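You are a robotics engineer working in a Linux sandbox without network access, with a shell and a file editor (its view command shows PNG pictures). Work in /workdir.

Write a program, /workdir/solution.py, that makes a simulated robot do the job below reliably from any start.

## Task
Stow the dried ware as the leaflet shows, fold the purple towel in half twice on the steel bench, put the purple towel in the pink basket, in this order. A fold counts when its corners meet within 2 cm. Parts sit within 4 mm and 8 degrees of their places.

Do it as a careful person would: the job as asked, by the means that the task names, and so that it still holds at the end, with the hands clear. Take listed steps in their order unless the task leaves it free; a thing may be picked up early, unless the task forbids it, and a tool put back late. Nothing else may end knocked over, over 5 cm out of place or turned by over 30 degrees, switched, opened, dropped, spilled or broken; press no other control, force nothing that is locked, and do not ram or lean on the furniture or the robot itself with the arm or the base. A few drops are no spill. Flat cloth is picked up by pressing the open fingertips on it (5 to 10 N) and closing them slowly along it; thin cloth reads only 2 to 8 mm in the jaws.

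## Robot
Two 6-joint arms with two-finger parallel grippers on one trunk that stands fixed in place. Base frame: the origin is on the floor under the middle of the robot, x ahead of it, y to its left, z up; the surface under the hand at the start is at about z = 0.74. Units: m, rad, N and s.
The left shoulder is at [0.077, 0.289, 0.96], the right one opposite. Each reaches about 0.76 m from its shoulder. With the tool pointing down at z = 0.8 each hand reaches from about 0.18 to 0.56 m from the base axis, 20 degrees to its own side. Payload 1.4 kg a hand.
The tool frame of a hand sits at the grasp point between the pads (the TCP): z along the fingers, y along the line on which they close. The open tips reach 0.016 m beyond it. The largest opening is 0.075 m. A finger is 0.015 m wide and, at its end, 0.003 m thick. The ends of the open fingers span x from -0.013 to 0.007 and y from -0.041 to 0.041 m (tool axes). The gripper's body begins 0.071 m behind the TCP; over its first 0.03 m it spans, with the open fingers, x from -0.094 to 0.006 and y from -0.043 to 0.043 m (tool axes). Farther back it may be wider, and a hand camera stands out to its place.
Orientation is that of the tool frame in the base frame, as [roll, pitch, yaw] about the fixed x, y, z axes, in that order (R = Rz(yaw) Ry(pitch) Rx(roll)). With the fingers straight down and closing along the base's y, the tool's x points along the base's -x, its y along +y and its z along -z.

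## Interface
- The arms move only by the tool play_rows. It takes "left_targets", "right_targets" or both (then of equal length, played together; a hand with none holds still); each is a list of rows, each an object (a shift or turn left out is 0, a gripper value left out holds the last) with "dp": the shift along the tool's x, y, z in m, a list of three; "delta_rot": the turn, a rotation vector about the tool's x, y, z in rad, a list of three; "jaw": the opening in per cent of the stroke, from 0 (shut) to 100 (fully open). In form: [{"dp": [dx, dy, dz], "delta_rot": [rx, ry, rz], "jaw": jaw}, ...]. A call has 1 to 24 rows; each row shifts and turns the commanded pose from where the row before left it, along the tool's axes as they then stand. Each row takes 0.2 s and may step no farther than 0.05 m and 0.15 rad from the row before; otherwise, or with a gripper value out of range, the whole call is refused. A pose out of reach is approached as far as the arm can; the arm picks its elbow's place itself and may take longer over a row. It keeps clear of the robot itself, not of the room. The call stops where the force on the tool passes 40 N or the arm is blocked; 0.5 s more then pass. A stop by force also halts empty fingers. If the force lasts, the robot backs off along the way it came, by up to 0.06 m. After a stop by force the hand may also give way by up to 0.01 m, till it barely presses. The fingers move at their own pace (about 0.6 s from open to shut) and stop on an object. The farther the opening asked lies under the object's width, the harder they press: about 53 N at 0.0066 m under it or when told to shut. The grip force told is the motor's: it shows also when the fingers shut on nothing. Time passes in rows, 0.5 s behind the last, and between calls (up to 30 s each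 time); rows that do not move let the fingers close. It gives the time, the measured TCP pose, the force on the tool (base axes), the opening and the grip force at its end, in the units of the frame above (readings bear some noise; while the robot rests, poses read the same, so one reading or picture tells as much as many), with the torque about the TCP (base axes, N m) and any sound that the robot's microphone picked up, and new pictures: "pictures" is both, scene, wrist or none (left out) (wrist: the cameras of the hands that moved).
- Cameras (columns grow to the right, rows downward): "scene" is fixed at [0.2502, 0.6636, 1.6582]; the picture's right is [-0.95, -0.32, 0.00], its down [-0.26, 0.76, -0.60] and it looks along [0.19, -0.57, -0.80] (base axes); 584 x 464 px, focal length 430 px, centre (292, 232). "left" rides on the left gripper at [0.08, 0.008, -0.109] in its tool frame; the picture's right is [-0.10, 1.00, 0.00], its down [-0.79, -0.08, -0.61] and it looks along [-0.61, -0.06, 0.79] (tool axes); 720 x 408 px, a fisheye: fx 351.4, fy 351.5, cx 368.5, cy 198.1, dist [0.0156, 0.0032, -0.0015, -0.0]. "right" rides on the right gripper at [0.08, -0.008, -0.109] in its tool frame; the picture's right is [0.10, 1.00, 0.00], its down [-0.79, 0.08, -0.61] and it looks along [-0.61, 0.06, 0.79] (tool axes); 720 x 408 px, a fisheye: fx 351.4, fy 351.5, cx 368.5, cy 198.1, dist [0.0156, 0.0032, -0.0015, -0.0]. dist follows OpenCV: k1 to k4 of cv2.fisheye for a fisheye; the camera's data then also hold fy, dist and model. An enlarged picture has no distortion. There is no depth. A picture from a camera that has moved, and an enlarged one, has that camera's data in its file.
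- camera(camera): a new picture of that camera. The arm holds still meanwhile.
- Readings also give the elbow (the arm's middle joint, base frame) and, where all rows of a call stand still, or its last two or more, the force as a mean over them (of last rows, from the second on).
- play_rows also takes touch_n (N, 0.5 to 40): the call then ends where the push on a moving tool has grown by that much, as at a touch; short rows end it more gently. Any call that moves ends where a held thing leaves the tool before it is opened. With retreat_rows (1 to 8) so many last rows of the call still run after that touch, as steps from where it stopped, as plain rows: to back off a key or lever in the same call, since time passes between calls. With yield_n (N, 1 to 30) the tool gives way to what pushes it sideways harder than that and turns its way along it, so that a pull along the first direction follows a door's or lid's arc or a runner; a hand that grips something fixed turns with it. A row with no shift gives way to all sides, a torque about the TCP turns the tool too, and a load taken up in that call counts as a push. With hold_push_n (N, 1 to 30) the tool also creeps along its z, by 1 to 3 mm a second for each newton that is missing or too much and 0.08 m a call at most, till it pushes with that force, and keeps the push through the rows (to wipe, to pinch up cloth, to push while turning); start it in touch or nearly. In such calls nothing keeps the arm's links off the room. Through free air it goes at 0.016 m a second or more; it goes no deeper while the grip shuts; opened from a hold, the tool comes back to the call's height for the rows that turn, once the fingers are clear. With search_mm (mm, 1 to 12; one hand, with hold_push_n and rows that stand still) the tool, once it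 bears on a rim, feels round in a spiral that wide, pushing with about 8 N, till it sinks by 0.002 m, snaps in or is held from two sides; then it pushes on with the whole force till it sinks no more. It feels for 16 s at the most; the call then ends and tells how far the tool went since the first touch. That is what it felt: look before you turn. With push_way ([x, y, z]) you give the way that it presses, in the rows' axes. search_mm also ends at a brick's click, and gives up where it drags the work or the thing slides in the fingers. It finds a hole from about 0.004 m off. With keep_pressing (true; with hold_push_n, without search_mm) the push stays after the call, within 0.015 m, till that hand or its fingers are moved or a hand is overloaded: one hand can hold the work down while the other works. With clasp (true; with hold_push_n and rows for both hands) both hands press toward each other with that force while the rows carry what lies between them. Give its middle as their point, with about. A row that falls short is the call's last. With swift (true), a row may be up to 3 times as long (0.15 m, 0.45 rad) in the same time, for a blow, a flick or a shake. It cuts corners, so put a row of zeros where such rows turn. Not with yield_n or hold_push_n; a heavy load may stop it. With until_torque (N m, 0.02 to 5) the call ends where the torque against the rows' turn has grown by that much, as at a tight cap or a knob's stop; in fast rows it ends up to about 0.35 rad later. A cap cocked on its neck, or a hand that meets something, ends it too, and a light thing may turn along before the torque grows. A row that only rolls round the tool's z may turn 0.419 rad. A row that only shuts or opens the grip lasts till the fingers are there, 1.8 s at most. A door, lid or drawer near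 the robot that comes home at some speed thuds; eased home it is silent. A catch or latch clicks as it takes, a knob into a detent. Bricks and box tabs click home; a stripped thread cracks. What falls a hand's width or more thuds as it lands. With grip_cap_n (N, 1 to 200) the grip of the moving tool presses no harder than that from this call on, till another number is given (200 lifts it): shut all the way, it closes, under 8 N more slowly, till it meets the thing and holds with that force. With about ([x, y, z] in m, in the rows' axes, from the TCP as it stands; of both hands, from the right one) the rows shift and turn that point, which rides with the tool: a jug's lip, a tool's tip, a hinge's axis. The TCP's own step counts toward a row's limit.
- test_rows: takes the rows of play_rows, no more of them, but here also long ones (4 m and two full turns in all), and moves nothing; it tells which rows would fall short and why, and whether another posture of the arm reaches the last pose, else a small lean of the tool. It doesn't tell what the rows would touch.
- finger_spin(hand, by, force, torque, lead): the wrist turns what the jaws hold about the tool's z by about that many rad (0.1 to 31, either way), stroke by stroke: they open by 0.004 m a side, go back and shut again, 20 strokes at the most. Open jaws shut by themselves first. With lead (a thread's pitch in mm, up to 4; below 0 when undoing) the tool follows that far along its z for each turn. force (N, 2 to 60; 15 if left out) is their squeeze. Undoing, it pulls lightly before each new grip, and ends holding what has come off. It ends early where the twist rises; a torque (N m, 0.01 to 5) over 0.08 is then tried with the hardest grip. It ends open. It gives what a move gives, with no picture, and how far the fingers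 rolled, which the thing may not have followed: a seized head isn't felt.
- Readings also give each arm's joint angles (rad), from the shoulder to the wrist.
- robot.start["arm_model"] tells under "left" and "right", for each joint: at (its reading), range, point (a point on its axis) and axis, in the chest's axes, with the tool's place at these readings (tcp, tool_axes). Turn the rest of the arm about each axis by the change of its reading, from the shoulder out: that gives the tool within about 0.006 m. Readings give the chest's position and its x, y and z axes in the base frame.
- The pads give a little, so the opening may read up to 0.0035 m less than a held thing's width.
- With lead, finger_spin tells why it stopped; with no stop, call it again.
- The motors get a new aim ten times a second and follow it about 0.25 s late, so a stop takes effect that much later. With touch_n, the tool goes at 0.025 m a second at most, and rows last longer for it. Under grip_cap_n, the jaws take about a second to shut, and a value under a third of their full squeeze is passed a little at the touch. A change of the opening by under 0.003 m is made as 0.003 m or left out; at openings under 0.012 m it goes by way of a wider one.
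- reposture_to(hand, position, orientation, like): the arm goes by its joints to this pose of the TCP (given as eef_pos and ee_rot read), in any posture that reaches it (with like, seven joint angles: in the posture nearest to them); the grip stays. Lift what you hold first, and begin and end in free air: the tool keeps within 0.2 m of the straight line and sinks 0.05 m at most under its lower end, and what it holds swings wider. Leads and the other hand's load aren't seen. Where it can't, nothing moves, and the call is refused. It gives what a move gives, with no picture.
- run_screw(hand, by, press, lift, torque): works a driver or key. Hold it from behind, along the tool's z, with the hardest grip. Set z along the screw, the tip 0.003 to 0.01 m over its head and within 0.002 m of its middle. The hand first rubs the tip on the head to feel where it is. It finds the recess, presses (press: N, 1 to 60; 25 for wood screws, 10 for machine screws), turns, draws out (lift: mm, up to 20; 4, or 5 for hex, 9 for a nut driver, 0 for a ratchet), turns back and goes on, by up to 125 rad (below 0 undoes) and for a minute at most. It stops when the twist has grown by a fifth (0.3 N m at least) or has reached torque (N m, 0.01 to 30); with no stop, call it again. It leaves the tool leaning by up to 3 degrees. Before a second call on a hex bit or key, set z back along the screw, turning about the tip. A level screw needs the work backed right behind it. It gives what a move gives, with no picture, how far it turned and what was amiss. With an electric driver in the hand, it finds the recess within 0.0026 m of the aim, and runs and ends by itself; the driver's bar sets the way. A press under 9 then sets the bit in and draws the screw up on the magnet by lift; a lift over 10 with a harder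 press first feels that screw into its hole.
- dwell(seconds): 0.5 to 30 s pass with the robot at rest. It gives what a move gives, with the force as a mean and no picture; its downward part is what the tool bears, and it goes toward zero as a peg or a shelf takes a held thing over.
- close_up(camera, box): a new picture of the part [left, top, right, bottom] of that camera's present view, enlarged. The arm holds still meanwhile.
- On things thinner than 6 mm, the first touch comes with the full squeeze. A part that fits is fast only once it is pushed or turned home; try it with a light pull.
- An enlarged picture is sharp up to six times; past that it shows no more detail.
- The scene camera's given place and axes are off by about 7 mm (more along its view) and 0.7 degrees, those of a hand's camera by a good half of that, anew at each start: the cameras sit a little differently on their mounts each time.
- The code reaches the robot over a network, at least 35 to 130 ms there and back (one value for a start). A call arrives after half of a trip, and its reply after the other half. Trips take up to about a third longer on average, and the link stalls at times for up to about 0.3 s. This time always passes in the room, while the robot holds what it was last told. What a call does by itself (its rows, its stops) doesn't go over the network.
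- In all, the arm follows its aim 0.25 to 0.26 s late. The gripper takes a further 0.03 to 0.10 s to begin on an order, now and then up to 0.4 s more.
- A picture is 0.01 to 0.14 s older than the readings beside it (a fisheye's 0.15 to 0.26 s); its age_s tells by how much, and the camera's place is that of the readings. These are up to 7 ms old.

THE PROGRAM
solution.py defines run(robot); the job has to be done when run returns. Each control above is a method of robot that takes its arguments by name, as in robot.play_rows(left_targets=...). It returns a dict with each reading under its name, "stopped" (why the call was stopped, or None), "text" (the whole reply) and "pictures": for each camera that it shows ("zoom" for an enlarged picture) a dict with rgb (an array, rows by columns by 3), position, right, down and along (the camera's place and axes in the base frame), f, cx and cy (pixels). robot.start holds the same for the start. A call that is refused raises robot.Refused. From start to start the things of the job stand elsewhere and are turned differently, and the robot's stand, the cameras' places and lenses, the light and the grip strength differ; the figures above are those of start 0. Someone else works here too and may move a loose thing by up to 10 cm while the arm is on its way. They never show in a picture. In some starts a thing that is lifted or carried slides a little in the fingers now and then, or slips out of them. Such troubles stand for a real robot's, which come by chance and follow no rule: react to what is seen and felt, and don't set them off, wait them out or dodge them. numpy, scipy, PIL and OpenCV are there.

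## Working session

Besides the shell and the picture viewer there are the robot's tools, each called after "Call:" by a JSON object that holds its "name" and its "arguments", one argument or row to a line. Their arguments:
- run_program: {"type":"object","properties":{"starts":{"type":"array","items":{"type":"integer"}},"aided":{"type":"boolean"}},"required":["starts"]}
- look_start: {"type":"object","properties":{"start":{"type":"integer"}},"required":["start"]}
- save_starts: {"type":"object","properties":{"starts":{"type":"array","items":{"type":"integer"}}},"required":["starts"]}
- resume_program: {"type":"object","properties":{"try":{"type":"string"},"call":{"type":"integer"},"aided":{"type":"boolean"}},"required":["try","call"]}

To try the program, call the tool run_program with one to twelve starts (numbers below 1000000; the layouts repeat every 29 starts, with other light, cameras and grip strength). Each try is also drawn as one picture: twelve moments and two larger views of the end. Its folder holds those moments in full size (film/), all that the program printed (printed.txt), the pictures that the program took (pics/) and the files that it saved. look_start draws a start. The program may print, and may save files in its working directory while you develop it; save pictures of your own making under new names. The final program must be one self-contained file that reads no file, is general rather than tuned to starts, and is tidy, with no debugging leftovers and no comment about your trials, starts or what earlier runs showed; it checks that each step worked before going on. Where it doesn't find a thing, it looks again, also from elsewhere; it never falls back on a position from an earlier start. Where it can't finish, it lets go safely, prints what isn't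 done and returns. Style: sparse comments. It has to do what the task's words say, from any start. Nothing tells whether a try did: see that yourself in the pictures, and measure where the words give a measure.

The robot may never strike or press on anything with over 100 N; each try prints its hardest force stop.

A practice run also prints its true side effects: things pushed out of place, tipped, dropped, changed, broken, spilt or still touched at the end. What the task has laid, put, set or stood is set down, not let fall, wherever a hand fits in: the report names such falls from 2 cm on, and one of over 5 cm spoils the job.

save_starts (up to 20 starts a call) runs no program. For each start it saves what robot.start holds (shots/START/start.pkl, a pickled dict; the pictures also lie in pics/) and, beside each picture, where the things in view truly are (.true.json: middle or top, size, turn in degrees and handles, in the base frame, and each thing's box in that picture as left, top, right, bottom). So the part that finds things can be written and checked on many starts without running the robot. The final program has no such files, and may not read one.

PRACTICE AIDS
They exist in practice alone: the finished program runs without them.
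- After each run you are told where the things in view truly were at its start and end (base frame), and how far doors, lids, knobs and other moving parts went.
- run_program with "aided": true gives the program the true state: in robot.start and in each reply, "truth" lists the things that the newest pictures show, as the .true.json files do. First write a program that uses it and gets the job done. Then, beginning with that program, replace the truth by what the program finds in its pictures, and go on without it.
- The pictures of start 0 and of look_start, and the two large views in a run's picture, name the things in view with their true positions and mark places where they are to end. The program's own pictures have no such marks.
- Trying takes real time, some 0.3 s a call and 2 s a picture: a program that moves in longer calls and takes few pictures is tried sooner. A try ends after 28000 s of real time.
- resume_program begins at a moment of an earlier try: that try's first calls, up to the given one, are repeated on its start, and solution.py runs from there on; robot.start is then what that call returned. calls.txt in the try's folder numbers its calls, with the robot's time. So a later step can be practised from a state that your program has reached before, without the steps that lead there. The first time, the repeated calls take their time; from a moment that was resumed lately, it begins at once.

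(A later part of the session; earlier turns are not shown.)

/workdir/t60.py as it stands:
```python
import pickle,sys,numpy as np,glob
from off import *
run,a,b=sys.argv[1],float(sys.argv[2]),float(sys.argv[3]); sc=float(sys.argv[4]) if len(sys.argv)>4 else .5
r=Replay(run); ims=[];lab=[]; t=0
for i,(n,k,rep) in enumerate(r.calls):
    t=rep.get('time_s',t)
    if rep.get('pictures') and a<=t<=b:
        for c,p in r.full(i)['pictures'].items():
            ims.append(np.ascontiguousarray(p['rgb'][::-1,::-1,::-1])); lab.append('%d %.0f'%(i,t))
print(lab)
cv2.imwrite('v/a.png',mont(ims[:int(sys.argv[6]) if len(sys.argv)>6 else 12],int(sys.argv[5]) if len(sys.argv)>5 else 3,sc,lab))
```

```bash
cd /workdir; python3 t60.py 087_start166 293 309 0.7 2 4; grep -n "plan bowl left (270, -1, 0) 277" -A10 runs/087_start166/log.txt | cut -c1-200
```

```text
['190 294', '193 302', '198 307']
70:plan bowl left (270, -1, 0) 277.2
71-   moved 0.1 tilt 0.3
72-   moved 1.3 tilt 0.3
73-   miss [-0.1  0.1  1.2]
74-   in hand yawerr -3.1 [0.7] [-2.3 -0.8 -0.6] [-1.7  2.2  0.9] tilt 1.9 0.0042
75-   in hand yawerr -3.5 [0.74] [-0.3 -0.1  0.4] [-0.2 -0.  -0.3] tilt 1.2 0.0042
76-   in hand yawerr -3.8 [0.72] [-0.   0.  -0.1] [ 0.   0.  -0.1] tilt 0.3 0.0042
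77-   near  [-0.4 -0.6 49.3] [ 1.2 -0.9 -0.5] B(-2 0 37|0,1) B(0 -1 51|0,-4)
78-   open  [ 2.9 -0.8 50.4] [-3.8  1.7 -0.3] B(-2 0 36|0,1) B(-1 0 47|1,-4)
79-   back  away [ 0.59 -0.8 ] [ 4.9 -3.   0.3] B(-2 0 36|0,1) B(-2 0 47|1,-3)
80-   measure b 0.68 [-1.3 -0.4] z 45.0 tilt 0.7 B(-2 0 27|0,-0) B(-2 0 36|0,1) B(-2 0 47|1,-3) tts
```

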